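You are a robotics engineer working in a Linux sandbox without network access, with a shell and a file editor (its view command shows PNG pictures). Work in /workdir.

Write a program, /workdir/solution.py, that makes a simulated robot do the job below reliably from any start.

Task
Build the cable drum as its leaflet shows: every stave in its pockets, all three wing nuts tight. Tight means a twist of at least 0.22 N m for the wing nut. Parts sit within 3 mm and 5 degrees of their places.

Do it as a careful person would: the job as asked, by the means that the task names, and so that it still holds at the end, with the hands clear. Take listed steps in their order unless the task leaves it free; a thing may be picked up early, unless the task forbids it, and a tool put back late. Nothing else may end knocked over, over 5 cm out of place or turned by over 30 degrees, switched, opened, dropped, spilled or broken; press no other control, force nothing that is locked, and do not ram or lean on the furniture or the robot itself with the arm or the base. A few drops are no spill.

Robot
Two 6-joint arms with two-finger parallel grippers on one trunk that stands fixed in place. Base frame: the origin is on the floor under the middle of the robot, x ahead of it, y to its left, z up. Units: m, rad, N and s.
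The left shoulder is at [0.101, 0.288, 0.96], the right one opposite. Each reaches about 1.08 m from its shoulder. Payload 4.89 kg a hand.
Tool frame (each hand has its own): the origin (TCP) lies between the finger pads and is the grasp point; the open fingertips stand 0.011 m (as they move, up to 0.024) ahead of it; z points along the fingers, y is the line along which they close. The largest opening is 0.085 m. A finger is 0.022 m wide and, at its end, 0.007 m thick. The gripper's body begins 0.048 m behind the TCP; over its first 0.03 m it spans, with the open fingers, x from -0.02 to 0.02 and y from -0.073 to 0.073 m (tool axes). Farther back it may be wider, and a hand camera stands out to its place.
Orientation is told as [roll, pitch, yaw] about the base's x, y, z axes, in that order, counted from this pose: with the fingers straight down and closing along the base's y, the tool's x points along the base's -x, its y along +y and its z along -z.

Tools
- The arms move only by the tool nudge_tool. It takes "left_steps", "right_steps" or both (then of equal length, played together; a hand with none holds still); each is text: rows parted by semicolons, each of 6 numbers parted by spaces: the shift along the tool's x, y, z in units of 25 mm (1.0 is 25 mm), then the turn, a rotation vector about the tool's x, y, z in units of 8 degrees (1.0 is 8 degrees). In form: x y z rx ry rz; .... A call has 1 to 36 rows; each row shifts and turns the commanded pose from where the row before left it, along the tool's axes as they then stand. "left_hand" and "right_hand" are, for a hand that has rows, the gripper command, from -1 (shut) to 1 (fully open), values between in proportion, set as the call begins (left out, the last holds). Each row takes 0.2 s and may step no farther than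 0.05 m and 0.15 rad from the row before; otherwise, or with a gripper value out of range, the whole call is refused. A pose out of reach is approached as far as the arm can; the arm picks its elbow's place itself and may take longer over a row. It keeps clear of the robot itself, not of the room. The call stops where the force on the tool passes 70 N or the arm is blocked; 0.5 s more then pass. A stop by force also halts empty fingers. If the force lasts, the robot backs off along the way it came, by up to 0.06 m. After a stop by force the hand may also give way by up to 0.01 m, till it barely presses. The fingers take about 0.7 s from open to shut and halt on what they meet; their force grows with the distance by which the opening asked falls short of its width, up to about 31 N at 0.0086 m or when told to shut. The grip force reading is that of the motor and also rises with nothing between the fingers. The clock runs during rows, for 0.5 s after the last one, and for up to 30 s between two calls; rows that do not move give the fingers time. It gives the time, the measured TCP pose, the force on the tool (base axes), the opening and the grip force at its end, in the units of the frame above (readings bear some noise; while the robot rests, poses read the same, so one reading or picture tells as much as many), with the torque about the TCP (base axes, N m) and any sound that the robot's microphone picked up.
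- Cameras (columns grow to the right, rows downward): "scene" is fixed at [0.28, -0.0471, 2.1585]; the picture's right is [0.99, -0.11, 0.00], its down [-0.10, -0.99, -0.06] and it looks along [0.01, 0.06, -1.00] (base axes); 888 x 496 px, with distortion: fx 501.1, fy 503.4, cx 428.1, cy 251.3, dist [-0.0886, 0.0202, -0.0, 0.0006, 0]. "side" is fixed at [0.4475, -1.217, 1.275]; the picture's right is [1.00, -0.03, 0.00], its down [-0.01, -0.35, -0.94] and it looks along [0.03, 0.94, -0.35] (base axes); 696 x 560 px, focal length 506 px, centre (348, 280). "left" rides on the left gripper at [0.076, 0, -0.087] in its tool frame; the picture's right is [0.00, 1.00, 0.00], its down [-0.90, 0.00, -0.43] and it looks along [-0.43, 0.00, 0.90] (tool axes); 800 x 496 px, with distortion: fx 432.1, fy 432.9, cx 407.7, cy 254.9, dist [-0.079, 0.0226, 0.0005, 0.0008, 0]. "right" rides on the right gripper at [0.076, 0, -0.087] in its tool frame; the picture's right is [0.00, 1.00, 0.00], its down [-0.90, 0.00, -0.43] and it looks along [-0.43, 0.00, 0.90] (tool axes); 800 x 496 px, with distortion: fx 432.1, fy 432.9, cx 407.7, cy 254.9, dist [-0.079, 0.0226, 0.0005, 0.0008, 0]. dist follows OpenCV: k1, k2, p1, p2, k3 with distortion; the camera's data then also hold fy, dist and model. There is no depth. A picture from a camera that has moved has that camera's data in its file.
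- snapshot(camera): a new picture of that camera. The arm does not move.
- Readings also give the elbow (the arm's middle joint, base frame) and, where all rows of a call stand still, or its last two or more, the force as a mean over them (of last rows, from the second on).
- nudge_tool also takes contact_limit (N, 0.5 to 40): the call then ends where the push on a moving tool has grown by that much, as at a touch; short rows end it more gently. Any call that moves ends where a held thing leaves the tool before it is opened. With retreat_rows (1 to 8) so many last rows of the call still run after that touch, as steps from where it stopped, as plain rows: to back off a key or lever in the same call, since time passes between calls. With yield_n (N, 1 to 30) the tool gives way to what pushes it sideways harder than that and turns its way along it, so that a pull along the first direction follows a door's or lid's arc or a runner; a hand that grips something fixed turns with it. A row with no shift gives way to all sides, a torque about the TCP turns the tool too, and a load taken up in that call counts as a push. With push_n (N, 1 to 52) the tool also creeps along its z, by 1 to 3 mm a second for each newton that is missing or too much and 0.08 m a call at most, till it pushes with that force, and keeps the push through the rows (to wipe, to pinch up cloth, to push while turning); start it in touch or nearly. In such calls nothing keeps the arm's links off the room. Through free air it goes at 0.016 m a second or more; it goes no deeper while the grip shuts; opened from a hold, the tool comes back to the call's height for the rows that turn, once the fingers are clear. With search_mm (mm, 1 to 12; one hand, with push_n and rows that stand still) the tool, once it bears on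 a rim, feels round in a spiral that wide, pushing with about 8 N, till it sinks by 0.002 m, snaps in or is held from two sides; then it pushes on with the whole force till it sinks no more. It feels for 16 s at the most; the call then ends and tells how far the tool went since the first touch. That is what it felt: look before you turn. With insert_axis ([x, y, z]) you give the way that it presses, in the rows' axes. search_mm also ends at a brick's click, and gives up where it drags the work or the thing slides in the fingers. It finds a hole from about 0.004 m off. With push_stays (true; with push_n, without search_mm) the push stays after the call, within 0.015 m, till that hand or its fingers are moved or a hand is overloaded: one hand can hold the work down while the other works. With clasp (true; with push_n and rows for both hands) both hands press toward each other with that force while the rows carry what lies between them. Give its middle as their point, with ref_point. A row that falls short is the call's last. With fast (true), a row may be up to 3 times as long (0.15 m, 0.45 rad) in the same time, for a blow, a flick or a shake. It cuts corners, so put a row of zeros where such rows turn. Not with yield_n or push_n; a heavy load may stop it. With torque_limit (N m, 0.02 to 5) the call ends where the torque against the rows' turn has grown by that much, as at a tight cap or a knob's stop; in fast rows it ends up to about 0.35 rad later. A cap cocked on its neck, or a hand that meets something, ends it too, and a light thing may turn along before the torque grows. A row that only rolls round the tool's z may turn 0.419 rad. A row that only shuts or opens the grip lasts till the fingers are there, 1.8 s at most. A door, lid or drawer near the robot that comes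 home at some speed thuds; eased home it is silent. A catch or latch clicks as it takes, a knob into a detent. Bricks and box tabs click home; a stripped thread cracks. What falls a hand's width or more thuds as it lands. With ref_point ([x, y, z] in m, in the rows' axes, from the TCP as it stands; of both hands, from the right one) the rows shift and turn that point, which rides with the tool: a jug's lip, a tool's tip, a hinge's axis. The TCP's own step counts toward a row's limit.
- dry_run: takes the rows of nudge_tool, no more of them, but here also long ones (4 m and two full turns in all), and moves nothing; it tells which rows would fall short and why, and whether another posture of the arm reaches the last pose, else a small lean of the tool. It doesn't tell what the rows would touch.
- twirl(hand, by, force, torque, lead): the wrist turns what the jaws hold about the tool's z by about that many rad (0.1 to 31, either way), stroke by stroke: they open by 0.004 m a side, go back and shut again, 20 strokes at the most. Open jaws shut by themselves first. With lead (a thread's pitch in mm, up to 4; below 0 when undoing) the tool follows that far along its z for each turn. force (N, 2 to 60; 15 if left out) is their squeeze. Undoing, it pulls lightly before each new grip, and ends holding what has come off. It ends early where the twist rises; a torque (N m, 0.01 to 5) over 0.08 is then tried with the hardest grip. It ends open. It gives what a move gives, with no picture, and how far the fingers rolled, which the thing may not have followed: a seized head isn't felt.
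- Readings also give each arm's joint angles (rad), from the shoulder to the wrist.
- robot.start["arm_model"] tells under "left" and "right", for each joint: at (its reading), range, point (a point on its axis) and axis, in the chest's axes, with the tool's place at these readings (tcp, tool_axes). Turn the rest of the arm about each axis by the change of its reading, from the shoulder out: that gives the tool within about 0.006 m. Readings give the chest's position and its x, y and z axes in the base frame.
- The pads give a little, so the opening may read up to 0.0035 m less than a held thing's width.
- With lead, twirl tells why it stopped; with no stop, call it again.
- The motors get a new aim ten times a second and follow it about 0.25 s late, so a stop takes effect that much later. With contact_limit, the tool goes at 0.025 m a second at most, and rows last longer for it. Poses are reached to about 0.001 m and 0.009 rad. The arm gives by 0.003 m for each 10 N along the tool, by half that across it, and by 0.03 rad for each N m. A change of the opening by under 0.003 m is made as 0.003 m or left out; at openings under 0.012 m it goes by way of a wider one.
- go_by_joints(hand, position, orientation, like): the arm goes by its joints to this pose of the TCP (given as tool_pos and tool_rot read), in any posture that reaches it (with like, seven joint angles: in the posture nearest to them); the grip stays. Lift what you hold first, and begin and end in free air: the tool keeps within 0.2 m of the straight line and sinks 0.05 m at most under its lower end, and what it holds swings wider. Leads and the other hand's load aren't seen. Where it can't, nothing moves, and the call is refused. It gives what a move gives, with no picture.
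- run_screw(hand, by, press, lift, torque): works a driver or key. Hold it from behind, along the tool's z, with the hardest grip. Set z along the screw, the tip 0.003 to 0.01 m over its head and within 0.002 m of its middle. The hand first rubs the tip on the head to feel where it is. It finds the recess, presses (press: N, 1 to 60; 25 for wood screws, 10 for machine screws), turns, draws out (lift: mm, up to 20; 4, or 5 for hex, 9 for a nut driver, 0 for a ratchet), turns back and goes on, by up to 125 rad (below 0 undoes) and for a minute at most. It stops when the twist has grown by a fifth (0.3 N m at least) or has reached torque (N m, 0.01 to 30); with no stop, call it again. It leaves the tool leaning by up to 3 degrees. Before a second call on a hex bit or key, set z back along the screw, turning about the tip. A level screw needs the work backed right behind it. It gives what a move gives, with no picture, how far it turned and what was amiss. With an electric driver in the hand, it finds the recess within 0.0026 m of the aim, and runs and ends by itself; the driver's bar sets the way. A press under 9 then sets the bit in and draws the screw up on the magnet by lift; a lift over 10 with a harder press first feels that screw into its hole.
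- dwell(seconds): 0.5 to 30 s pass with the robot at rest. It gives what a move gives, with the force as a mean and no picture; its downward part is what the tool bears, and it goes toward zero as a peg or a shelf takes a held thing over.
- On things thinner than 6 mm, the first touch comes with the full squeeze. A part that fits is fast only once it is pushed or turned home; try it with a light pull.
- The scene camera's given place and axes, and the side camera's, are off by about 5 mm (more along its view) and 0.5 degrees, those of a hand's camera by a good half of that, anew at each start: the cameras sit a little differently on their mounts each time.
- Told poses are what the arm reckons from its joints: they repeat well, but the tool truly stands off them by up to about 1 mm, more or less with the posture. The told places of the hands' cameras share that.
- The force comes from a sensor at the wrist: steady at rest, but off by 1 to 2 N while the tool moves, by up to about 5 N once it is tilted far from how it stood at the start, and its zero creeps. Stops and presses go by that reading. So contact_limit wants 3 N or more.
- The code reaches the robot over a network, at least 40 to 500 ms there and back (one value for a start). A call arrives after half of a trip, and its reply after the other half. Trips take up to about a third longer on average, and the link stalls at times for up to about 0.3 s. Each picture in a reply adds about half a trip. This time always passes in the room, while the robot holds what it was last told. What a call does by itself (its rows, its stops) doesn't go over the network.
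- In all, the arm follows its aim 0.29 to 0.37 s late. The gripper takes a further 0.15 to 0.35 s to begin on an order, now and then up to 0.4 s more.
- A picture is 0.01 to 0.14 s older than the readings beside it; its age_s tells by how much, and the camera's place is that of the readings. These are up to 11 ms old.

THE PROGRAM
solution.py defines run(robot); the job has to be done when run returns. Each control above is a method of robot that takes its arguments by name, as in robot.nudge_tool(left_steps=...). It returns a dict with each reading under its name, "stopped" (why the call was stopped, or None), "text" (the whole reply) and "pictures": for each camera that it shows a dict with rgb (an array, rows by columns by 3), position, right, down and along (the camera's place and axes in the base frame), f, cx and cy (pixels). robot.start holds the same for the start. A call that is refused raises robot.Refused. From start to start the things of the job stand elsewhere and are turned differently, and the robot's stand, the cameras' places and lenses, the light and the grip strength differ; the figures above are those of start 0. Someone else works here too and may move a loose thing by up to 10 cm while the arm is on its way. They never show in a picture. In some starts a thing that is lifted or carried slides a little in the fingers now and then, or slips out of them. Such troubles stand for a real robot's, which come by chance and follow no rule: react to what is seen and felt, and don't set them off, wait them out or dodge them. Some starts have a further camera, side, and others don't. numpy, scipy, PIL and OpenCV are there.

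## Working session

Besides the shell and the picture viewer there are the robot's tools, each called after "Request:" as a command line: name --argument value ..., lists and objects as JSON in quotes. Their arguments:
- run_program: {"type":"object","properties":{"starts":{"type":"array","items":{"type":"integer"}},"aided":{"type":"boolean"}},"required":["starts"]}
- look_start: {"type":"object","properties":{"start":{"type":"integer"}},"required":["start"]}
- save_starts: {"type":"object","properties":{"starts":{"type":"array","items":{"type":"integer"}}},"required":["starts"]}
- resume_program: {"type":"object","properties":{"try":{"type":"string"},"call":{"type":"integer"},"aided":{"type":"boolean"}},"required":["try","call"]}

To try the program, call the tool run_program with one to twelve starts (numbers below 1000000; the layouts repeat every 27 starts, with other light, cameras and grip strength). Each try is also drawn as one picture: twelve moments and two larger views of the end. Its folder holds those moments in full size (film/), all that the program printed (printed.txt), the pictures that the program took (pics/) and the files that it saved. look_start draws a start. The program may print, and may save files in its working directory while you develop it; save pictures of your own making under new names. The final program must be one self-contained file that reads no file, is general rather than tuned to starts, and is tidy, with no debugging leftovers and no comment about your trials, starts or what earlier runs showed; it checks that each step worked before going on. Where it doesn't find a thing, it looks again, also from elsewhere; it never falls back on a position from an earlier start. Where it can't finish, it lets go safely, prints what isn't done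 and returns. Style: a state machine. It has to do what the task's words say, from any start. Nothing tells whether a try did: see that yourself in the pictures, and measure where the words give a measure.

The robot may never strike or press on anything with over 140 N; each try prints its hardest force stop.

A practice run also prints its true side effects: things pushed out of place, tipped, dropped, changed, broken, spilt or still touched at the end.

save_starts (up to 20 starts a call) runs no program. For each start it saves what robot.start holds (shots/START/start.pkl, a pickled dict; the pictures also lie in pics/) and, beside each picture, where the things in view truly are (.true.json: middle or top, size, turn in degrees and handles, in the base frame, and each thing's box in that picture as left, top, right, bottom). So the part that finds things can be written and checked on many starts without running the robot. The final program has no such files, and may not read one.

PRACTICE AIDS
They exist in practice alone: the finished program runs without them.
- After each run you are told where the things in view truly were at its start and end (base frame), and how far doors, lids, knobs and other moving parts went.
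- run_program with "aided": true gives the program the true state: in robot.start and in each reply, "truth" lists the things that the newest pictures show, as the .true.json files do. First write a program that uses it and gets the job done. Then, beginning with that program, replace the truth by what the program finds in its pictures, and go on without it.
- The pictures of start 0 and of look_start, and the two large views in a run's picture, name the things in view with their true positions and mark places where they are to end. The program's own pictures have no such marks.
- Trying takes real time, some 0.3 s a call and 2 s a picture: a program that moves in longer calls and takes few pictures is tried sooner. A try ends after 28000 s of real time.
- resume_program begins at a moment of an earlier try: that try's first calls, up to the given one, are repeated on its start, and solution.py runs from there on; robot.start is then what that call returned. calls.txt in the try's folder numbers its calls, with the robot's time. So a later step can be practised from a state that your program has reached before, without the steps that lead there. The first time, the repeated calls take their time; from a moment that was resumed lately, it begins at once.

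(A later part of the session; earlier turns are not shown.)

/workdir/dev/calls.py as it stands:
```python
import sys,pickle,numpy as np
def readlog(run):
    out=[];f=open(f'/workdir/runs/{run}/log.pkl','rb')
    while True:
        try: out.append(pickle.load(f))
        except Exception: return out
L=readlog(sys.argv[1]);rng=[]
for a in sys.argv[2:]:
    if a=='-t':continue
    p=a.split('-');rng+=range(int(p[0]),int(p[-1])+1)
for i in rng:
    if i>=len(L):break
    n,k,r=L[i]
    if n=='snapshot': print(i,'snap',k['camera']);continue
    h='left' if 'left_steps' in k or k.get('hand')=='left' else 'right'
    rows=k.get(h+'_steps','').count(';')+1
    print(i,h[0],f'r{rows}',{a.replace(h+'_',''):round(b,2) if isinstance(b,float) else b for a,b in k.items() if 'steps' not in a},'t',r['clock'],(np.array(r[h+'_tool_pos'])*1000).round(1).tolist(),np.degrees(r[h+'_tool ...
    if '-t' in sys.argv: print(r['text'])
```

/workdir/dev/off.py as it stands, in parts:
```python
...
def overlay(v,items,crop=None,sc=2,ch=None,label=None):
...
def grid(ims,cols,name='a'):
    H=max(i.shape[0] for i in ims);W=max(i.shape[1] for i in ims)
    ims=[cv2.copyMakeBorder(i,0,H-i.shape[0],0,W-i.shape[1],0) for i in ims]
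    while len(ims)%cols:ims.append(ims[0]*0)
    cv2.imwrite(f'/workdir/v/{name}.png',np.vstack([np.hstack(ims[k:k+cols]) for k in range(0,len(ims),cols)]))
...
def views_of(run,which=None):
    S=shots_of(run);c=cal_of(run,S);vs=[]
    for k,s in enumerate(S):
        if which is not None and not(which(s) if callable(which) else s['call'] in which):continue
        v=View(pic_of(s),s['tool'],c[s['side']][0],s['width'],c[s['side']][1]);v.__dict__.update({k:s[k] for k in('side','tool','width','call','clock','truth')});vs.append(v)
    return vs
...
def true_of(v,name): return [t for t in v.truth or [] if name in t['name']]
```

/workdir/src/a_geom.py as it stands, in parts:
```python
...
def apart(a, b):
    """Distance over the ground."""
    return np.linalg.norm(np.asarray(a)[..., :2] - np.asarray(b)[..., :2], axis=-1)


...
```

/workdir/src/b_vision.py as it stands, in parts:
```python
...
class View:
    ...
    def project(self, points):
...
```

```bash
cd /workdir; grep -v "^  " runs/014_start21/debug.txt | cut -c1-260
```

```text
[0] SURVEY t 0.0 real 0
[19] PICK t 49.3 real 107 right nut [629.1 -35.1 748. ] [90.   0.  71.8] grasp [642.9 -39.7 764.4] [180.    0.  161.8] 0.038 goal [ 657.4 -242.6  748. ] [ 90.   0. -45.]
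[26] STAGE t 78.9 real 154
[34] PICK t 95.2 real 186 left nut [692.1 120.2 748. ] [ 90.    0.  -48.7] grasp [673.6 103.9 764.5] [180.  -50.   41.3] 0.038 goal [646.  234.  739.4] [0. 0. 0.]
[40] STAGE t 116.3 real 214
!! [41] STAGE: the nut has slipped
[41] RECOVER t 118.4 real 217
[43] SURVEY t 122.6 real 223
[61] PICK t 158.8 real 289 left nut [665.1 133.1 751.3] [ 118.     0.  -163.2] grasp [661.4 145.4 763.8] [180.    0.  -73.2] 0.038 goal [638.  226.3 748. ] [ 90.    0.  157.5]
[67] STAGE t 183.8 real 316
[75] MOVE_BASE t 198.5 real 343
[84] PICK t 223.6 real 380 left stave [819.3 306.2 795.4] [ 0.  0. 90.] grasp [819.3 306.2 845.4] [180.   0.  90.] 0.012
[90] SET_STAVE t 240.5 real 405
[97] PICK t 256.3 real 436 left stave [819.3 234.2 795.4] [ 0.  0. 90.] grasp [819.3 234.2 845.4] [-180.    0.  -90.] 0.012
[103] SET_STAVE t 270.6 real 455
[112] PICK t 293.1 real 496 left stave [819.2 162.2 795.4] [ 0.  0. 90.] grasp [819.2 162.2 845.4] [180.   0.  90.] 0.012
[118] SET_STAVE t 306.3 real 516
[126] PICK t 322.7 real 544 left stave [874.3 306.2 795.4] [ 0.  0. 90.] grasp [874.3 306.2 845.4] [180.   0.  90.] 0.012
[133] SET_STAVE t 337.7 real 566
[142] PICK t 355.8 real 600 left stave [874.3 234.2 795.4] [ 0.  0. 90.] grasp [874.3 234.2 845.4] [180.   0.  90.] 0.012
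[148] SET_STAVE t 368.7 real 618
[155] PICK t 383.6 real 648 left stave [874.2 162.2 795.4] [ 0.  0. 90.] grasp [874.2 162.2 845.4] [180.   0.  90.] 0.012
[162] SET_STAVE t 397.9 real 670
[170] PICK t 415.2 real 700 left stave [929.3 306.1 795.4] [ 0.  0. 90.] grasp [929.3 306.1 845.4] [-180.    0.  -90.] 0.012
[176] SET_STAVE t 428.9 real 722
[182] PICK t 442.8 real 752 left stave [929.3 234.1 795.4] [ 0.  0. 90.] grasp [929.3 234.1 845.4] [-180.    0.  -90.] 0.012
[188] SET_STAVE t 456.1 real 768
[194] PICK t 469.9 real 792 left stave [929.2 162.1 795.4] [ 0.  0. 90.] grasp [929.2 162.1 845.4] [-180.    0.  -90.] 0.012
[201] SET_STAVE t 484.5 real 809
[210] SURVEY t 502.9 real 839
[244] SIGHT_BOLTS t 579.8 real 961
[247] PICK t 599.6 real 977 right cover [ 809.7 -355.3  782.3] [ 0.   0.  -0.1] grasp [ 809.7 -355.3  807.9] [180.   0. 180.] 0.04
[252] SET_COVER t 612.4 real 992
[266] PICK t 640.8 real 1041 left washer [708.1 272.9 739.4] [0. 0. 0.] grasp [708.1 272.9 764.8] [180.   0. 150.] 0.028
[272] SET_WASHER t 657.0 real 1061
[280] PICK t 673.3 real 1091 left washer [765.8 219.9 739.4] [0. 0. 0.] grasp [765.8 219.9 764.8] [ 180.    0. -150.] 0.028
[285] SET_WASHER t 684.8 real 1109
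[292] PICK t 703.1 real 1146 left washer [985.6 115.9 739.4] [0. 0. 0.] grasp [982.9 117.5 766.8] [180. -15. -30.] 0.028 goal [752.  256.  739.4] [0. 0. 0.]
[298] STAGE t 723.1 real 1178
[306] PICK t 737.5 real 1207 left washer [751.9 256.1 739.4] [0. 0. 0.] grasp [751.9 256.1 764.8] [180.   0. -30.] 0.028
[311] SET_WASHER t 749.1 real 1225
[320] PICK t 771.1 real 1273 right nut [ 655.6 -239.6  748.9] [ 97.3 -15.9 -44.6] grasp [ 645.3 -244.2  767.7] [180.  -20.  -42.6] 0.021 goal [ 655.4 -248.6  748. ] [ 90.   0. -45.]
[326] STAGE t 790.0 real 1299
[334] PICK t 804.1 real 1327 right nut [ 652.2 -245.9  748. ] [ 90.    0.  -45.9] grasp [ 634.5 -263.1  764.5] [180.  -50.   44.1] 0.038 goal [ 648.  -258.   739.4] [ 0.   0.  22.5]
!! [342] PICK: the nut has slipped
[342] RECOVER t 827.0 real 1355
!! [343] RECOVER: the nut has slipped
[343] RECOVER t 831.1 real 1360
[345] SURVEY t 834.9 real 1364
[363] PICK t 871.0 real 1432 right nut [ 633.6 -236.2  748.9] [97.3 15.9 95.7] grasp [ 643.7 -231.1  767.7] [180.  -20.  -86.3] 0.021 goal [ 644.  -246.3  748. ] [ 90.    0.  -22.5]
[370] STAGE t 899.2 real 1468
[378] PICK t 915.7 real 1501 right nut [ 648.5 -249.1  748. ] [ 90.   0. -24.] grasp [ 638.5 -271.6  764.5] [180. -50.  66.] 0.038 goal [ 644.  -258.   739.4] [ 0.   0.  22.5]
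[381] PICK t 923.8 real 1513 right nut [ 646.6 -248.3  748.9] [ 97.3 -15.9 -29.8] grasp [ 637.8 -255.5  767.7] [180.  -20.  -27.8] 0.021 goal [ 646.  -248.3  748. ] [ 90.    0.  -22.5]
[388] STAGE t 945.4 real 1545
[396] PICK t 959.5 real 1577 right nut [ 637.2 -251.8  748. ] [ 90.    0.  -21.3] grasp [ 628.2 -274.8  764.5] [-180.   -50.    68.7] 0.038 goal [ 640.  -262.   739.4] [ 0.   0.  22.5]
[400] PICK t 972.7 real 1595 right nut [ 638.3 -252.1  748.9] [ 97.3 -15.9 -25.7] grasp [ 630.1 -259.9  767.7] [180.  -20.  -23.7] 0.021 goal [ 644.  -252.3  748. ] [ 90.    0.  -22.5]
[404] PICK t 986.4 real 1614 right nut [ 637.6 -251.5  748. ] [ 90.    0.  -20.5] grasp [ 632.6 -265.   764.4] [180.    0.   69.5] 0.038 goal [ 644.  -252.3  748. ] [ 90.    0.  -22.5]
[411] STAGE t 1008.2 real 1646
[419] PICK t 1022.2 real 1675 right nut [ 639.4 -258.7  751.3] [118.    0.  -20.7] grasp [ 634.9 -270.7  763.8] [180.    0.   69.3] 0.038 goal [ 640.  -257.5  748. ] [90.  0.  0.]
[424] STAGE t 1035.3 real 1694
[432] PICK t 1050.3 real 1723 right nut [ 636.3 -257.2  748.9] [ 97.3 -15.9   0.9] grasp [ 632.4 -267.9  767.7] [-180.    20.  -177.1] 0.021 goal [ 640.  -257.5  748. ] [90.  0.  0.]
[440] STAGE t 1069.2 real 1748
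[448] PICK t 1083.4 real 1774 right nut [ 636.6 -258.8  748.9] [ 97.3 -15.9  -1. ] grasp [ 632.3 -269.3  767.7] [ 180.   20. -179.] 0.021 goal [ 640.  -259.5  748. ] [90.  0.  0.]
[453] STAGE t 1096.9 real 1794
[461] PICK t 1111.0 real 1821 right nut [ 637.4 -260.7  748.9] [ 97.3 -15.9  -1. ] grasp [ 633.1 -271.2  767.7] [-180.   20. -179.] 0.021 goal [ 640.  -261.5  748. ] [90.  0.  0.]
[466] STAGE t 1123.6 real 1839
!! [474] STAGE: the nut is not where it was
[474] RECOVER t 1137.8 real 1866
[475] SURVEY t 1140.9 real 1869
[491] PICK t 1167.1 real 1922 right nut [ 635.5 -262.4  748. ] [90.  0.  7.] grasp [ 638.5 -286.8  764.5] [180. -50.  97.] 0.038 goal [ 650.  -272.   739.4] [ 0.  0. 90.]
[494] PICK t 1186.7 real 1945 right nut [ 636.8 -262.4  748.9] [ 97.3 -15.9   1.5] grasp [ 633.  -273.1  767.7] [-180.    20.  -176.5] 0.021 goal [ 650.  -261.5  748. ] [90.  0.  0.]
[500] STAGE t 1202.8 real 1966
[508] PICK t 1216.6 real 1995 right nut [ 650.7 -267.9  751.3] [118.   0.  -4.] grasp [ 649.8 -280.7  763.8] [180.   0.  86.] 0.038 goal [ 650.  -267.5  748. ] [90.  0.  0.]
[516] STAGE t 1236.4 real 2023
[524] PICK t 1251.2 real 2051 right nut [ 650.2 -272.3  751.3] [118.   -0.    1.1] grasp [ 650.4 -285.1  763.8] [-180.     0.    91.1] 0.038 goal [ 650.  -271.5  748. ] [90.  0.  0.]
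[532] STAGE t 1269.2 real 2074
[540] PICK t 1283.8 real 2102 right nut [ 648.7 -276.4  751.3] [118.    0.    0.7] grasp [ 648.9 -289.2  763.8] [180.    0.   90.7] 0.038 goal [ 650.  -275.5  748. ] [90.  0.  0.]
[546] STAGE t 1298.8 real 2122
[554] PICK t 1313.3 real 2150 right nut [ 651.5 -275.1  748.9] [97.3 15.9  1.9] grasp [ 656.  -285.5  767.7] [180.  -20.  179.9] 0.021 goal [ 652.  -275.5  748. ] [90.  0.  0.]
[560] STAGE t 1329.2 real 2173
[568] PICK t 1343.4 real 2202 right nut [ 657.3 -276.8  748. ] [90.   0.  -1.1] grasp [ 656.8 -301.5  764.5] [-180.   -50.    88.9] 0.038 goal [ 654.  -286.   739.4] [ 0.  0. 90.]
[571] PICK t 1351.5 real 2215 right nut [ 655.8 -277.1  748.9] [97.3 15.9 -3.7] grasp [ 659.2 -287.9  767.7] [180.  -20.  174.3] 0.021 goal [ 652.  -277.5  748. ] [90.  0.  0.]
[578] STAGE t 1368.5 real 2237
[586] PICK t 1382.6 real 2265 right nut [ 651.4 -284.1  751.3] [118.    0.   -0.1] grasp [ 651.4 -296.9  763.8] [180.    0.   89.9] 0.038 goal [ 650.  -283.5  748. ] [90.  0.  0.]
[594] STAGE t 1402.0 real 2291
[602] PICK t 1416.5 real 2316 right nut [ 652.8 -283.4  748.9] [97.3 15.9  1.3] grasp [ 657.1 -293.9  767.7] [-180.   -20.   179.3] 0.021 goal [ 652.  -281.5  748. ] [90.  0.  0.]
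[609] STAGE t 1433.8 real 2341
[617] PICK t 1448.0 real 2366 right nut [ 655.2 -282.2  748.9] [97.3 15.9 -3.2] grasp [ 658.7 -293.   767.7] [-180.   -20.   174.8] 0.021 goal [ 652.  -281.5  748. ] [90.  0.  0.]
[622] STAGE t 1460.8 real 2380
[630] PICK t 1474.7 real 2403 right nut [ 653.3 -288.3  751.3] [118.    0.   -1.5] grasp [ 652.9 -301.1  763.8] [180.    0.   88.5] 0.038 goal [ 650.  -287.5  748. ] [90.  0.  0.]
[636] STAGE t 1491.2 real 2420
[644] PICK t 1505.4 real 2443 right nut [ 647.8 -286.9  748.9] [ 97.3 -15.9  -2.3] grasp [ 643.3 -297.3  767.7] [180.   20.  179.7] 0.021 goal [ 650.  -287.5  748. ] [90.  0.  0.]
[651] STAGE t 1523.1 real 2462
[659] PICK t 1537.0 real 2489 right nut [ 646.4 -289.1  748.9] [ 97.3 -15.9   1.6] grasp [ 642.6 -299.8  767.7] [-180.    20.  -176.4] 0.021 goal [ 650.  -289.5  748. ] [90.  0.  0.]
[664] STAGE t 1550.0 real 2506
[672] PICK t 1564.1 real 2528 right nut [ 651.3 -296.   751.3] [118.    0.   -3.2] grasp [ 650.6 -308.8  763.8] [-180.     0.    86.8] 0.038 goal [ 650.  -295.5  748. ] [90.  0.  0.]
[680] STAGE t 1582.6 real 2551
!! [683] STAGE: the nut has slipped
[683] RECOVER t 1589.0 real 2563
[685] SURVEY t 1593.3 real 2567
[703] PICK t 1627.3 real 2620 right nut [ 646.4 -292.   748.9] [ 97.3 -15.9 -10.2] grasp [ 640.5 -301.7  767.7] [-180.    20.   171.8] 0.021 goal [ 644.  -291.5  748. ] [90.  0.  0.]
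[709] STAGE t 1653.3 real 2646
[717] PICK t 1667.5 real 2672 right nut [ 640.9 -293.6  748.9] [ 97.3 -15.9  -0.2] grasp [ 636.8 -304.1  767.7] [-180.    20.  -178.2] 0.021 goal [ 642.  -293.5  748. ] [90.  0.  0.]
[723] STAGE t 1681.6 real 2691
[731] PICK t 1695.2 real 2717 right nut [ 639.  -294.8  748.9] [ 97.3 -15.9  -0.4] grasp [ 634.9 -305.4  767.7] [-180.    20.  -178.4] 0.021 goal [ 642.  -295.5  748. ] [90.  0.  0.]
[737] STAGE t 1709.9 real 2738
[745] LEAVE t 1724.1 real 2768
[746] REPORT t 1728.8 real 2773
!! [746] Not done: 0 staves, 0 top flange, 0 washers and 3 nuts are not in place; 3 nuts are not tight.
```

```bash
cd /workdir && cat > /tmp/t6.py <<'EOF'
exec(open('/workdir/dev/off.py').read())
run='014_start21'
V=views_of(run,lambda s:395<s['call']<560 and s['side']=='right' and s['tool'].p[2]<0.85)
ims=[]
for v in V[:20]:
    T=[t for t in true_of(v,'wing nut')]
    t=min(T,key=lambda t:apart(t['centre'],v.tool.p)) if T else None
    if t is None: print(v.call,'no truth');continue
    q=v.project(np.array(t['centre']));s=80
    print(v.call,t['centre'],t['tilt'],t['yaw'],v.width)
    ims.append(overlay(v,[],(q[0]-s,q[1]-s,q[0]+s,q[1]+s),sc=1.25,label=f"{v.call} tilt {t['tilt']}"))
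grid(ims,5)
EOF
OMP_NUM_THREADS=1 python3 /tmp/t6.py; awk '/^\[396\]/,/^\[448\]/' runs/014_start21/debug.txt | cut -c1-220
```

```text
396 [0.634, -0.262, 0.748] 90 -21.0 0.0222
400 [0.634, -0.262, 0.748] 90 -21.0 0.0503
404 [0.634, -0.262, 0.748] 90 -21.0 0.0324
408 [0.634, -0.262, 0.748] 90 -21.0 0.0503
413 [0.64, -0.262, 0.793] 90 -24.0 0.0371
419 [0.636, -0.268, 0.747] 119 -21.0 0.0495
421 [0.636, -0.268, 0.747] 119 -21.0 0.0495
426 [0.64, -0.267, 0.793] 91 1.0 0.0378
432 [0.637, -0.268, 0.748] 90 3.0 0.0495
435 [0.637, -0.268, 0.748] 90 3.0 0.0328
442 [0.641, -0.265, 0.794] 84 10.0 0.0191
448 [0.637, -0.27, 0.748] 90 0.0 0.0312
450 [0.637, -0.27, 0.748] 90 0.0 0.0343
455 [0.641, -0.267, 0.793] 84 10.0 0.0191
461 [0.637, -0.272, 0.748] 90 -1.0 0.0316
463 [0.637, -0.272, 0.748] 90 -1.0 0.0312
468 [0.641, -0.268, 0.793] 85 8.0 0.0191
474 [0.637, -0.274, 0.748] 90 2.0 0.0316
494 [0.637, -0.274, 0.748] 90 2.0 0.0499
497 [0.637, -0.274, 0.748] 90 2.0 0.0328
[396] PICK t 959.5 real 1577 right nut [ 637.2 -251.8  748. ] [ 90.    0.  -21.3] grasp [ 628.2 -274.8  764.5] [-180.   -50.    68.7] 0.038 goal [ 640.  -262.   739.4] [ 0.   0.  22.5]
     [400] track refit d [ 0.4 -0.5  0. ] ang 1.8 sup 0.46 35
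     [400] refit nut moved [ 1.1 -0.3  0.9] to [ 638.3 -252.1  748.9] [ 97.3 -15.9 -25.7]
[400] PICK t 972.7 real 1595 right nut [ 638.3 -252.1  748.9] [ 97.3 -15.9 -25.7] grasp [ 630.1 -259.9  767.7] [180.  -20.  -23.7] 0.021 goal [ 644.  -252.3  748. ] [ 90.    0.  -22.5]
     [404] track refit d [-1.1 -0.4  0. ] ang 3.6 sup 0.40 29
     [404] refit nut moved [-0.7  0.6 -0.9] to [ 637.6 -251.5  748. ] [ 90.    0.  -20.5]
[404] PICK t 986.4 real 1614 right nut [ 637.6 -251.5  748. ] [ 90.    0.  -20.5] grasp [ 632.6 -265.   764.4] [180.    0.   69.5] 0.038 goal [ 644.  -252.3  748. ] [ 90.    0.  -22.5]
     [408] track refit d [1.2 0.2 0. ] ang 1.5 sup 0.49 38
     [408] refit nut moved [ 0.2 -0.8  0. ] to [ 637.9 -252.3  748. ] [ 90.  -0. -19.]
     [409] feel False off [-0.3  0.6 -0.5] F [1.2, -0.4, 1.1] w 0.0503 load 
[411] STAGE t 1008.2 real 1646
     [413] track check_load d [ 0.1 -0.  -0.5] ang 2.8 sup 0.50 38
     [413] held [14.2  0.1 16.2] [-91.2 -12.4  89.6]
     [415] feel True off [-0.4 -0.1 12.1] F [0.6, -0.1, 2.2] w 0.0371 load [ 643.7 -252.5  752.1]
     [419] track refit d [0.4 0.1 0. ] ang 1.1 sup 0.34 25
     [419] refit nut moved [-4.3 -6.3  3.3] to [ 639.4 -258.7  751.3] [118.    0.  -20.7]
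[419] PICK t 1022.2 real 1675 right nut [ 639.4 -258.7  751.3] [118.    0.  -20.7] grasp [ 634.9 -270.7  763.8] [180.    0.   69.3] 0.038 goal [ 640.  -257.5  748. ] [90.  0.  0.]
     [421] track refit d [ 0.  -0.2  0. ] ang 0.2 sup 0.94 63
     [421] refit nut moved [ 0.  -0.2  0. ] to [ 639.4 -259.   751.3] [118.    0.  -20.6]
     [422] feel False off [0.2 0.4 0.2] F [0.2, -0.6, 1.8] w 0.0495 load 
[424] STAGE t 1035.3 real 1694
     [426] track check_load d [-0.1 -0.4  0.3] ang 0.8 sup 1.00 72
     [426] held [11.8 -0.1 12.6] [-61.3   0.1  89.9]
     [428] feel True off [-0.5  0.   8.5] F [-1.3, 0.6, 1.6] w 0.0378 load [ 639.6 -257.5  748.5]
     [432] track refit d [0.2 1.3 0. ] ang 4.8 sup 0.47 35
     [432] refit nut moved [-3.3  0.3  0.9] to [ 636.3 -257.2  748.9] [ 97.3 -15.9   0.9]
[432] PICK t 1050.3 real 1723 right nut [ 636.3 -257.2  748.9] [ 97.3 -15.9   0.9] grasp [ 632.4 -267.9  767.7] [-180.    20.  -177.1] 0.021 goal [ 640.  -257.5  748. ] [90.  0.  0.]
     [435] track refit d [-0.3  0.4  0. ] ang 2.4 sup 0.53 40
     [435] refit nut moved [0.3 0.5 0. ] to [ 636.6 -256.7  748.9] [ 97.3 -15.9   3.8]
     [436] feel False off [-0.2 -0.7  0.2] F [-0.4, -0.1, 1.3] w 0.0328 load 
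[440] STAGE t 1069.2 real 1748
     [442] track check_load d [ 1.4 -0.4  0.5] ang 2.3 sup 0.34 20
     [442] held [ 3.6  9.3 18.4] [-83.8  -3.1 169.9]
     [444] feel True off [ 0.7 -0.1  8.7] F [0.1, -0.4, 2.5] w 0.0191 load [ 640.7 -257.6  748.8]
     [448] track refit d [ 0.3 -0.4  0. ] ang 4.4 sup 0.39 29
     [448] refit nut moved [-4.1 -1.3  0.9] to [ 636.6 -258.8  748.9] [ 97.3 -15.9  -1. ]
[448] PICK t 1083.4 real 1774 right nut [ 636.6 -258.8  748.9] [ 97.3 -15.9  -1. ] grasp [ 632.3 -269.3  767.7] [ 180.   20. -179.] 0.021 goal [ 640.  -259.5  748. ] [90.  0.  0.]
```

View /workdir/v/a.png

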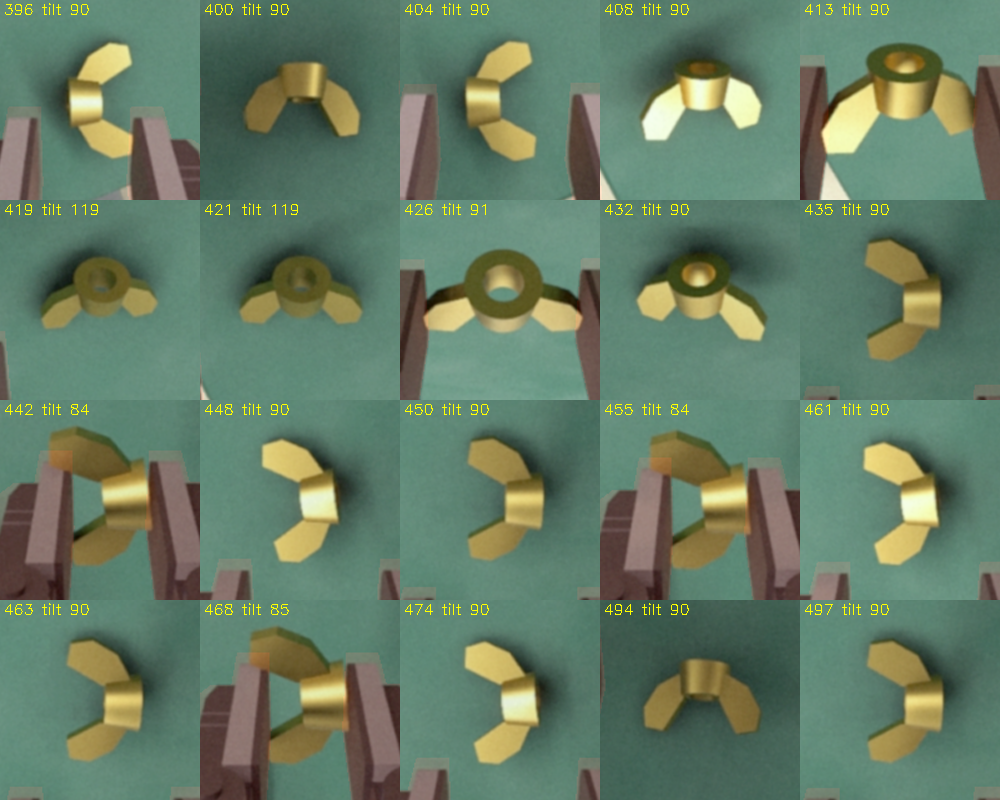

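```bash
cd /workdir && python3 dev/calls.py 014_start21 36-43 336-345 680-684 | cut -c1-250; awk '/^\[34\]/,/^\[61\]/' runs/014_start21/debug.txt | cut -c1-220;  awk '/^\[334\]/,/^\[345\]/' runs/014_start21/debug.txt | cut -c1-220
```

```text
36 l r24 {'hand': 0.18} t 108.0 [673.9, 104.3, 809.2] [0.2, 50.1, -138.5] F [1.4, 0.9, 3.6] T [-0.36, 0.56, 0.13] w 0.0503 0.0  
37 snap left
38 l r10 {'contact_limit': 6} t 112.0 [673.7, 102.9, 764.2] [0.1, 50.1, -138.0] F [1.6, 1.0, 4.0] T [-0.4, 0.61, 0.12] w 0.0503 0.0  
39 l r1 {'hand': -1.0} t 114.3 [673.7, 102.9, 764.3] [-0.2, 49.9, -138.3] F [1.2, 0.8, 4.1] T [-0.39, 0.55, 0.09] w 0.0378 22.2  
40 l r5 {} t 116.3 [673.5, 102.7, 809.4] [-0.2, 49.9, -138.3] F [1.8, 0.9, 2.9] T [-0.34, 0.57, 0.13] w 0.0378 21.8  
41 l r22 {} t 118.4 [670.8, 116.6, 936.2] [9.3, 42.6, -130.1] F [1.4, 0.2, 2.8] T [-0.2, 0.49, 0.1] w 0.0 16.8 stopped in row 6 (left hand): the held thing left the tool; the commanded pose is now the measured one 
42 l r1 {'hand': -0.81} t 120.6 [670.8, 116.5, 936.3] [9.3, 42.5, -130.0] F [1.5, 0.5, 3.1] T [-0.25, 0.51, 0.11] w 0.0082 0.1  
43 l r5 {} t 122.6 [666.8, 120.4, 980.9] [9.4, 42.5, -130.0] F [1.4, 0.9, 2.8] T [-0.27, 0.47, 0.06] w 0.0082 0.0  
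336 r r36 {'hand': 0.18} t 815.7 [634.7, -263.3, 937.0] [-0.2, 50.2, -136.2] F [-0.4, 0.3, 1.3] T [-0.14, 0.02, -0.03] w 0.0503 0.1  
337 r r4 {'hand': 0.18} t 817.6 [634.1, -263.1, 808.9] [0.5, 50.2, -135.7] F [-0.1, 0.1, 1.6] T [-0.14, 0.07, -0.01] w 0.0503 0.1  
338 snap right
339 r r10 {'contact_limit': 6} t 821.7 [636.3, -266.2, 764.2] [-0.4, 49.9, -130.7] F [-0.6, -0.1, 1.5] T [-0.15, 0.0, -0.01] w 0.0503 0.2  
340 r r2 {} t 823.2 [636.8, -265.1, 764.3] [0.3, 50.1, -130.2] F [-0.3, -0.3, 1.8] T [-0.15, 0.06, 0.02] w 0.0503 0.1  
341 r r1 {'hand': -1.0} t 825.7 [636.9, -265.2, 764.5] [0.3, 50.2, -130.2] F [-0.6, 0.0, 2.0] T [-0.16, 0.04, -0.02] w 0.0367 21.8  
342 r r5 {} t 827.0 [636.7, -265.2, 783.0] [0.3, 50.2, -130.2] F [0.1, -0.2, 1.5] T [-0.13, 0.04, 0.01] w 0.0125 2.5 stopped in row 3 (right hand): the held thing left the tool; the commanded pose is now the measured one 
343 r r14 {} t 831.1 [635.2, -262.6, 810.0] [-0.3, 50.1, -157.8] F [-0.2, 0.5, 1.6] T [-0.12, 0.12, -0.05] w 0.0 17.8  
344 r r1 {'hand': -0.81} t 832.8 [635.2, -262.6, 809.9] [-0.3, 50.1, -157.8] F [0.0, 0.3, 1.7] T [-0.11, 0.14, -0.01] w 0.0082 0.1  
345 r r5 {} t 834.9 [635.2, -263.4, 854.9] [-0.3, 50.0, -157.8] F [-0.6, 0.8, 0.8] T [-0.11, -0.01, -0.09] w 0.0082 0.0  
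680 r r5 {} t 1582.6 [649.9, -309.5, 809.3] [0.0, -0.4, -92.6] F [-0.2, -0.9, 1.0] T [0.16, -0.04, -0.03] w 0.0378 21.2  
681 r r13 {} t 1586.2 [650.1, -301.7, 809.9] [-0.2, -27.9, -90.0] F [-0.8, -0.8, 1.9] T [0.3, -0.08, 0.06] w 0.0374 22.2  
682 snap right
683 r r3 {} t 1589.0 [648.8, -301.4, 780.7] [2.1, -26.5, -85.7] F [-0.9, -1.2, 2.1] T [0.32, -0.11, 0.07] w 0.0 12.1 stopped in row 3 (right hand): the held thing left the tool; the commanded pose is now the measured one 
684 r r1 {'hand': -0.81} t 1591.2 [648.7, -301.4, 780.6] [2.1, -26.5, -85.7] F [-1.0, -1.3, 1.9] T [0.32, -0.11, 0.08] w 0.0082 0.1  
[34] PICK t 95.2 real 186 left nut [692.1 120.2 748. ] [ 90.    0.  -48.7] grasp [673.6 103.9 764.5] [180.  -50.   41.3] 0.038 goal [646.  234.  739.4] [0. 0. 0.]
     [37] track refit d [0.2 0.6 0. ] ang 0.5 sup 0.80 61
     [37] refit nut moved [ 0.2 -0.4  0. ] to [692.3 119.7 748. ] [ 90.   -0.  -48.2]
     [38] feel False off [-0.2 -0.4 -0.3] F [1.6, 1.0, 4.0] w 0.0503 load 
[40] STAGE t 116.3 real 214
!! [41] STAGE: the nut has slipped
[41] RECOVER t 118.4 real 217
[43] SURVEY t 122.6 real 223
     [61] drum [848.8 -74.9 754.4] [ 0.  0. 65.]
     [61] UPDATE 8 z 739.4 
        base [848.8 -74.9 754.4] [ 0.  0. 65.] 
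        cover [ 809.7 -355.4  782.4] [ 0.  0. -0.] 
        rack [874.3 234.2 739.4] [ 0.  0. 90.] 
        washer [708.1 272.6 743.4] [0. 0. 0.] 
        washer [765.6 220.4 743.4] [0. 0. 0.] 
        washer [985.3 116.  743.4] [0. 0. 0.] 
        nut [836.7 106.4 748. ] [ 90.    0.  146.2] 
        nut [662.4 142.  746.4] [ 118.     0.  -163.2] 
        nut [ 649.2 -247.3  747.7] [ 97.3 -15.9 -45.4] 
        staves 9 set() False set() set() set() set()
[61] PICK t 158.8 real 289 left nut [665.1 133.1 751.3] [ 118.     0.  -163.2] grasp [661.4 145.4 763.8] [180.    0.  -73.2] 0.038 goal [638.  226.3 748. ] [ 90.    0.  157.5]
[334] PICK t 804.1 real 1327 right nut [ 652.2 -245.9  748. ] [ 90.    0.  -45.9] grasp [ 634.5 -263.1  764.5] [180.  -50.   44.1] 0.038 goal [ 648.  -258.   739.4] [ 0.   0.  22.5]
     [338] track refit d [-1.6  1.1  0. ] ang 4.6 sup 0.57 44
     [338] refit nut moved [ 0.2 -0.8  0. ] to [ 652.3 -246.7  748. ] [ 90.    0.  -40.6]
     [339] feel False off [-0.  -0.8 -0.3] F [-0.6, -0.1, 1.5] w 0.0503 load 
!! [342] PICK: the nut has slipped
[342] RECOVER t 827.0 real 1355
!! [343] RECOVER: the nut has slipped
[343] RECOVER t 831.1 real 1360
[345] SURVEY t 834.9 real 1364
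```

```bash
cd /workdir && grep -v "^  " runs/014_start24/debug.txt | cut -c1-230 | grep -v "stave\|SET_STAVE" | awk 'NR<130'
```

```text
[0] SURVEY t 0.0 real 0
[19] PICK t 42.5 real 106 left nut [667.4  23.8 747.8] [ 90.   -0.  121.8] grasp [679.7  31.5 764.2] [-180.     0.  -148.2] 0.038 goal [646.  236.3 747.8] [ 90.    0.  157.5]
[25] STAGE t 64.4 real 145
[33] PICK t 76.8 real 170 left nut [649.3 140.6 747.8] [ 90.    0.  -63.7] grasp [627.2 129.7 764.3] [180.  -50.   26.3] 0.038 goal [644.  178.  739.2] [  0.    0.  -22.5]
[39] STAGE t 93.7 real 194
[47] PICK t 107.5 real 223 right washer [689.  -31.6 739.2] [0. 0. 0.] grasp [689.  -31.6 764.5] [-180.    0.   90.] 0.028 goal [ 642.  -246.   739.2] [  0.    0.  -22.5]
[55] STAGE t 126.1 real 250
[63] PICK t 138.0 real 276 left washer [701.  133.  739.2] [0. 0. 0.] grasp [701.  133.  764.5] [-180.    0.   90.] 0.028 goal [720.  214.  739.2] [0. 0. 0.]
[69] STAGE t 153.5 real 295
[77] MOVE_BASE t 164.6 real 316
[211] SURVEY t 416.6 real 761
[245] SIGHT_BOLTS t 483.4 real 886
[248] PICK t 502.7 real 906 right cover [ 809.2 -355.9  781.9] [ 0.   0.  -0.1] grasp [ 809.2 -355.9  807.5] [-180.    0. -180.] 0.04
[253] SET_COVER t 513.2 real 921
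[263] PICK t 530.1 real 952 left washer [638.3 348.3 739.2] [0. 0. 0.] grasp [638.3 348.3 764.5] [180.   0. 180.] 0.028
[270] SET_WASHER t 544.4 real 966
[277] PICK t 556.8 real 985 right washer [ 642.1 -245.7  739.2] [0. 0. 0.] grasp [ 642.1 -245.7  764.5] [ 180.    0. -150.] 0.028
[283] SET_WASHER t 570.4 real 999
[291] PICK t 584.7 real 1024 left washer [719.6 214.9 739.2] [0. 0. 0.] grasp [719.6 214.9 764.5] [180.   0. 150.] 0.028
[297] SET_WASHER t 599.6 real 1045
[303] PICK t 610.9 real 1067 left nut [644.2 179.  739.2] [  0.    0.  156.1] grasp [644.2 179.  767.1] [180.    0.   66.1] 0.038
[308] START_NUT t 621.4 real 1083
[322] RUN_NUT t 653.2 real 1181
[352] PICK t 735.9 real 1415 left nut [649.2 235.4 748.7] [ 97.3 -15.9 159.3] grasp [656.7 243.9 767.5] [180.  -20.  161.3] 0.021 goal [648.  236.3 747.8] [ 90.    0.  157.5]
[357] STAGE t 746.2 real 1432
[365] PICK t 757.8 real 1455 left nut [649.8 242.4 751.1] [118.    0.  157.8] grasp [654.7 254.2 763.6] [-180.     0.  -112.2] 0.038 goal [646.6 242.6 747.8] [ 90.  -0. 135.]
[371] STAGE t 771.9 real 1477
[379] PICK t 784.3 real 1500 left nut [654.4 247.  739.2] [  0.    0.  117.6] grasp [654.4 247.  767.1] [-180.     0.  -152.4] 0.038
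[381] PICK t 788.3 real 1507 left nut [649.1 240.5 748.7] [ 97.3 -15.9 134.9] grasp [659.5 245.1 767.5] [180.  -20.  136.9] 0.021 goal [648.6 240.6 747.8] [ 90.  -0. 135.]
[387] STAGE t 800.8 real 1527
[395] PICK t 812.4 real 1554 left nut [652.1 237.6 747.8] [ 90.    0.  135.2] grasp [669.4 255.1 764.3] [-180.   -50.  -134.8] 0.038 goal [660.  246.  739.2] [ 0.  0. 90.]
[398] PICK t 819.3 real 1565 left nut [650.8 238.9 748.7] [ 97.3  15.9 139.3] grasp [654.6 249.5 767.5] [180.  -20.  -42.7] 0.021 goal [650.6 238.6 747.8] [ 90.  -0. 135.]
[401] PICK t 826.1 real 1575 left nut [650.9 239.  747.8] [ 90.    0.  137.8] grasp [660.6 249.8 764.2] [-180.     0.  -132.2] 0.038 goal [650.6 238.6 747.8] [ 90.  -0. 135.]
[404] PICK t 832.7 real 1585 left nut [651.5 239.2 748.7] [ 97.3 -15.9 135.9] grasp [661.8 244.  767.5] [180.  -20.  137.9] 0.021 goal [650.6 238.6 747.8] [ 90.  -0. 135.]
[411] STAGE t 846.8 real 1606
[419] PICK t 858.3 real 1634 left nut [654.5 236.1 747.8] [ 90.    0.  134.7] grasp [664.8 246.3 764.2] [-180.     0.  -135.3] 0.038 goal [654.6 238.6 747.8] [ 90.  -0. 135.]
[422] PICK t 865.0 real 1646 left nut [653.7 238.  748.7] [ 97.3 -15.9 135.1] grasp [664.1 242.7 767.5] [180.  -20.  137.1] 0.021 goal [652.6 238.6 747.8] [ 90.  -0. 135.]
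[430] STAGE t 880.7 real 1671
[438] PICK t 892.2 real 1697 left nut [655.7 235.2 747.8] [ 90.    0.  135.2] grasp [673.  252.6 764.3] [-180.   -50.  -134.8] 0.038 goal [662.  246.  739.2] [ 0.  0. 90.]
!! [443] PICK: the fingers missed the nut
[443] RECOVER t 905.1 real 1716
[445] SURVEY t 908.2 real 1721
[461] PICK t 931.7 real 1776 left nut [641.7 224.7 739.2] [ 0.   0.  46.7] grasp [641.7 224.7 767.1] [-180.     0.   136.7] 0.038
[466] START_NUT t 956.0 real 1807
[481] RUN_NUT t 988.1 real 1888
[511] PICK t 1069.9 real 2101 left nut [744.5 398.6 747.8] [  90.    0. -157.] grasp [738.8 411.9 764.2] [180.   0. -67.] 0.038 goal [749.7 404.  747.8] [  90.     0.  -112.5]
[516] STAGE t 1083.8 real 2122
[524] PICK t 1096.0 real 2145 left nut [750.8 406.9 748.7] [  97.3  -15.9 -113.2] grasp [742.7 414.8 767.5] [-180.   -20.  -111.2] 0.021 goal [751.7 406.  747.8] [  90.     0.  -112.5]
[533] STAGE t 1112.3 real 2171
[541] PICK t 1123.8 real 2196 left nut [746.2 408.8 751.1] [ 118.     0.  -112.7] grasp [734.4 413.7 763.6] [180.    0.  -22.7] 0.038 goal [747.7 408.  747.8] [  90.     0.  -112.5]
[547] STAGE t 1137.8 real 2216
[555] PICK t 1149.7 real 2239 left nut [739.2 409.  739.2] [ 0.   0.  83.9] grasp [739.2 409.  767.1] [180.    0.   -6.1] 0.038
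[557] PICK t 1153.7 real 2246 left nut [747.1 405.9 747.8] [  90.     0.  -108.3] grasp [723.7 413.6 764.3] [180.  -50.  -18.3] 0.038 goal [738.  410.  739.2] [  0.   0. 180.]
!! [561] PICK: stopped in row 1 (left hand): the held thing left the tool; the commanded pose is now the measured one
[561] RECOVER t 1162.7 real 2260
[563] SURVEY t 1165.8 real 2265
[581] PICK t 1196.2 real 2329 left nut [758.2 386.9 748.7] [ 97.3 -15.9   8.6] grasp [755.7 375.8 767.5] [ 180.    20.  -169.4] 0.021 goal [754.  389.7 747.8] [90.   0.  22.5]
[586] STAGE t 1217.0 real 2356
[594] PICK t 1228.5 real 2377 left nut [757.  385.  751.1] [118.    0.   16.8] grasp [760.7 372.7 763.6] [180.    0.  106.8] 0.038 goal [752.  385.7 747.8] [90.   0.  22.5]
[602] STAGE t 1244.5 real 2397
[610] PICK t 1256.5 real 2415 left nut [754.6 386.7 748.7] [97.3 15.9 24.5] grasp [762.7 378.8 767.5] [-180.   -20.  -157.5] 0.021 goal [752.  387.7 747.8] [90.   0.  22.5]
[616] STAGE t 1269.7 real 2433
[624] PICK t 1281.4 real 2453 left nut [754.7 389.3 748.7] [97.3 15.9 22.5] grasp [762.5 381.1 767.5] [-180.   -20.  -159.5] 0.021 goal [754.  389.7 747.8] [90.   0.  22.5]
[630] STAGE t 1292.8 real 2468
[638] PICK t 1304.4 real 2493 left nut [758.7 391.1 747.8] [90.   0.  23.9] grasp [768.7 368.6 764.3] [180.  -50.  113.9] 0.038 goal [762.  382.  739.2] [ 0.  0. 90.]
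[641] PICK t 1311.4 real 2503 left nut [757.4 390.1 748.7] [97.3 15.9 22.6] grasp [765.3 381.9 767.5] [ 180.   -20.  -159.4] 0.021 goal [756.  391.7 747.8] [90.   0.  22.5]
[647] STAGE t 1324.6 real 2519
[655] PICK t 1336.3 real 2541 left nut [758.7 385.4 751.1] [118.    0.   20.3] grasp [763.1 373.4 763.6] [180.    0.  110.3] 0.038 goal [754.  389.7 747.8] [90.   0.  22.5]
[664] STAGE t 1353.5 real 2564
[672] PICK t 1365.3 real 2582 left nut [751.9 389.3 748.7] [ 97.3 -15.9  20.3] grasp [751.7 378.  767.5] [180.  -20.   22.3] 0.021 goal [752.  389.7 747.8] [90.   0.  22.5]
[678] STAGE t 1378.5 real 2597
!! [686] STAGE: the nut is not where it was
[686] RECOVER t 1390.4 real 2616
[687] SURVEY t 1392.6 real 2618
[703] PICK t 1418.4 real 2665 left nut [748.9 388.7 748.7] [ 97.3 -15.9  24.4] grasp [749.5 377.4 767.5] [180.  -20.   26.4] 0.021 goal [750.  389.7 747.8] [90.   0.  22.5]
[708] STAGE t 1440.5 real 2691
[716] PICK t 1452.1 real 2715 left nut [752.  384.2 751.1] [118.   -0.   22.8] grasp [756.9 372.4 763.6] [180.    0.  112.8] 0.038 goal [748.6 383.4 747.8] [90.  0. 45.]
[725] STAGE t 1469.1 real 2741
[733] PICK t 1481.3 real 2766 left nut [746.6 382.6 748.7] [ 97.3 -15.9  43.7] grasp [750.9 372.1 767.5] [180.  -20.   45.7] 0.021 goal [746.6 383.4 747.8] [90.  0. 45.]
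[740] STAGE t 1495.7 real 2788
[748] PICK t 1507.4 real 2814 left nut [743.3 380.7 747.8] [90.   0.  44.5] grasp [760.5 363.1 764.3] [180.  -50.  134.5] 0.038 goal [750.  374.  739.2] [ 0.  0. 90.]
[751] PICK t 1514.3 real 2826 left nut [744.7 381.9 748.7] [97.3 15.9 48.5] grasp [755.4 378.  767.5] [-180.   -20.  -133.5] 0.021 goal [744.6 381.4 747.8] [90.  0. 45.]
!! [754] PICK: the nut is not where it was
[754] RECOVER t 1521.2 real 2837
[755] SURVEY t 1523.3 real 2839
[773] PICK t 1551.0 real 2898 left nut [744.5 381.4 748.7] [ 97.3 -15.9  45.3] grasp [749.2 371.1 767.5] [180.  -20.   47.3] 0.021 goal [744.6 381.4 747.8] [90.  0. 45.]
[778] STAGE t 1573.4 real 2923
[786] PICK t 1585.0 real 2947 left nut [749.6 376.3 751.1] [118.    0.   48.4] grasp [759.1 367.8 763.6] [180.    0.  138.4] 0.038 goal [746.6 381.4 747.8] [90.  0. 45.]
[792] STAGE t 1598.9 real 2967
[800] PICK t 1610.9 real 2989 left nut [744.8 380.2 748.7] [ 97.3 -15.9  43.2] grasp [749.  369.7 767.5] [180.  -20.   45.2] 0.021 goal [744.6 379.4 747.8] [90.  0. 45.]
[807] STAGE t 1625.1 real 3007
[815] PICK t 1636.6 real 3027 left nut [749.4 375.4 751.1] [118.   0.  45.] grasp [758.5 366.3 763.6] [-180.    0.  135.] 0.038 goal [744.6 379.4 747.8] [90.  0. 45.]
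[821] STAGE t 1650.5 real 3044
[829] PICK t 1662.4 real 3063 left nut [746.5 381.1 748.7] [97.3 15.9 46.4] grasp [757.  376.7 767.5] [180.   20.   44.4] 0.021 goal [746.6 381.4 747.8] [90.  0. 45.]
[836] STAGE t 1676.9 real 3079
[844] PICK t 1688.6 real 3101 left nut [751.8 381.8 748.7] [97.3 15.9 32.6] grasp [760.9 375.1 767.5] [-180.   -20.  -149.4] 0.021 goal [746.6 381.4 747.8] [90.  0. 45.]
[849] STAGE t 1702.6 real 3120
[857] PICK t 1714.2 real 3141 left nut [748.9 382.  748.7] [97.3 15.9 43.1] grasp [759.1 377.1 767.5] [180.   20.   41.1] 0.021 goal [746.6 381.4 747.8] [90.  0. 45.]
[862] STAGE t 1728.8 real 3158
[870] PICK t 1740.6 real 3178 left nut [751.7 383.5 748.7] [97.3 15.9 37.5] grasp [761.3 377.6 767.5] [ 180.   -20.  -144.5] 0.021 goal [748.6 383.4 747.8] [90.  0. 45.]
[877] STAGE t 1756.9 real 3196
[885] PICK t 1768.6 real 3215 left nut [753.2 379.3 751.1] [118.    0.   44.4] grasp [762.1 370.2 763.6] [180.    0.  134.4] 0.038 goal [748.6 383.4 747.8] [90.  0. 45.]
[891] STAGE t 1782.5 real 3232
[899] PICK t 1794.1 real 3251 left nut [750.5 384.7 748.7] [97.3 15.9 45.6] grasp [760.9 380.2 767.5] [-180.   -20.  -136.4] 0.021 goal [748.6 385.4 747.8] [90.  0. 45.]
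[905] STAGE t 1807.4 real 3263
[913] PICK t 1819.0 real 3279 left nut [751.5 388.1 747.8] [90.   0.  46.5] grasp [769.3 371.1 764.3] [180.  -50.  136.5] 0.038 goal [760.  380.  739.2] [ 0.  0. 90.]
!! [919] PICK: the fingers missed the nut
[919] RECOVER t 1832.2 real 3292
[921] SURVEY t 1835.3 real 3295
[937] PICK t 1858.7 real 3337 left nut [730.4 407.5 751.1] [ 118.     0.  -136.3] grasp [721.5 416.8 763.6] [180.    0.  -46.3] 0.038 goal [733.7 410.  747.8] [  90.     0.  -112.5]
[942] STAGE t 1883.2 real 3362
[950] LEAVE t 1895.5 real 3378
[951] REPORT t 1902.2 real 3383
```

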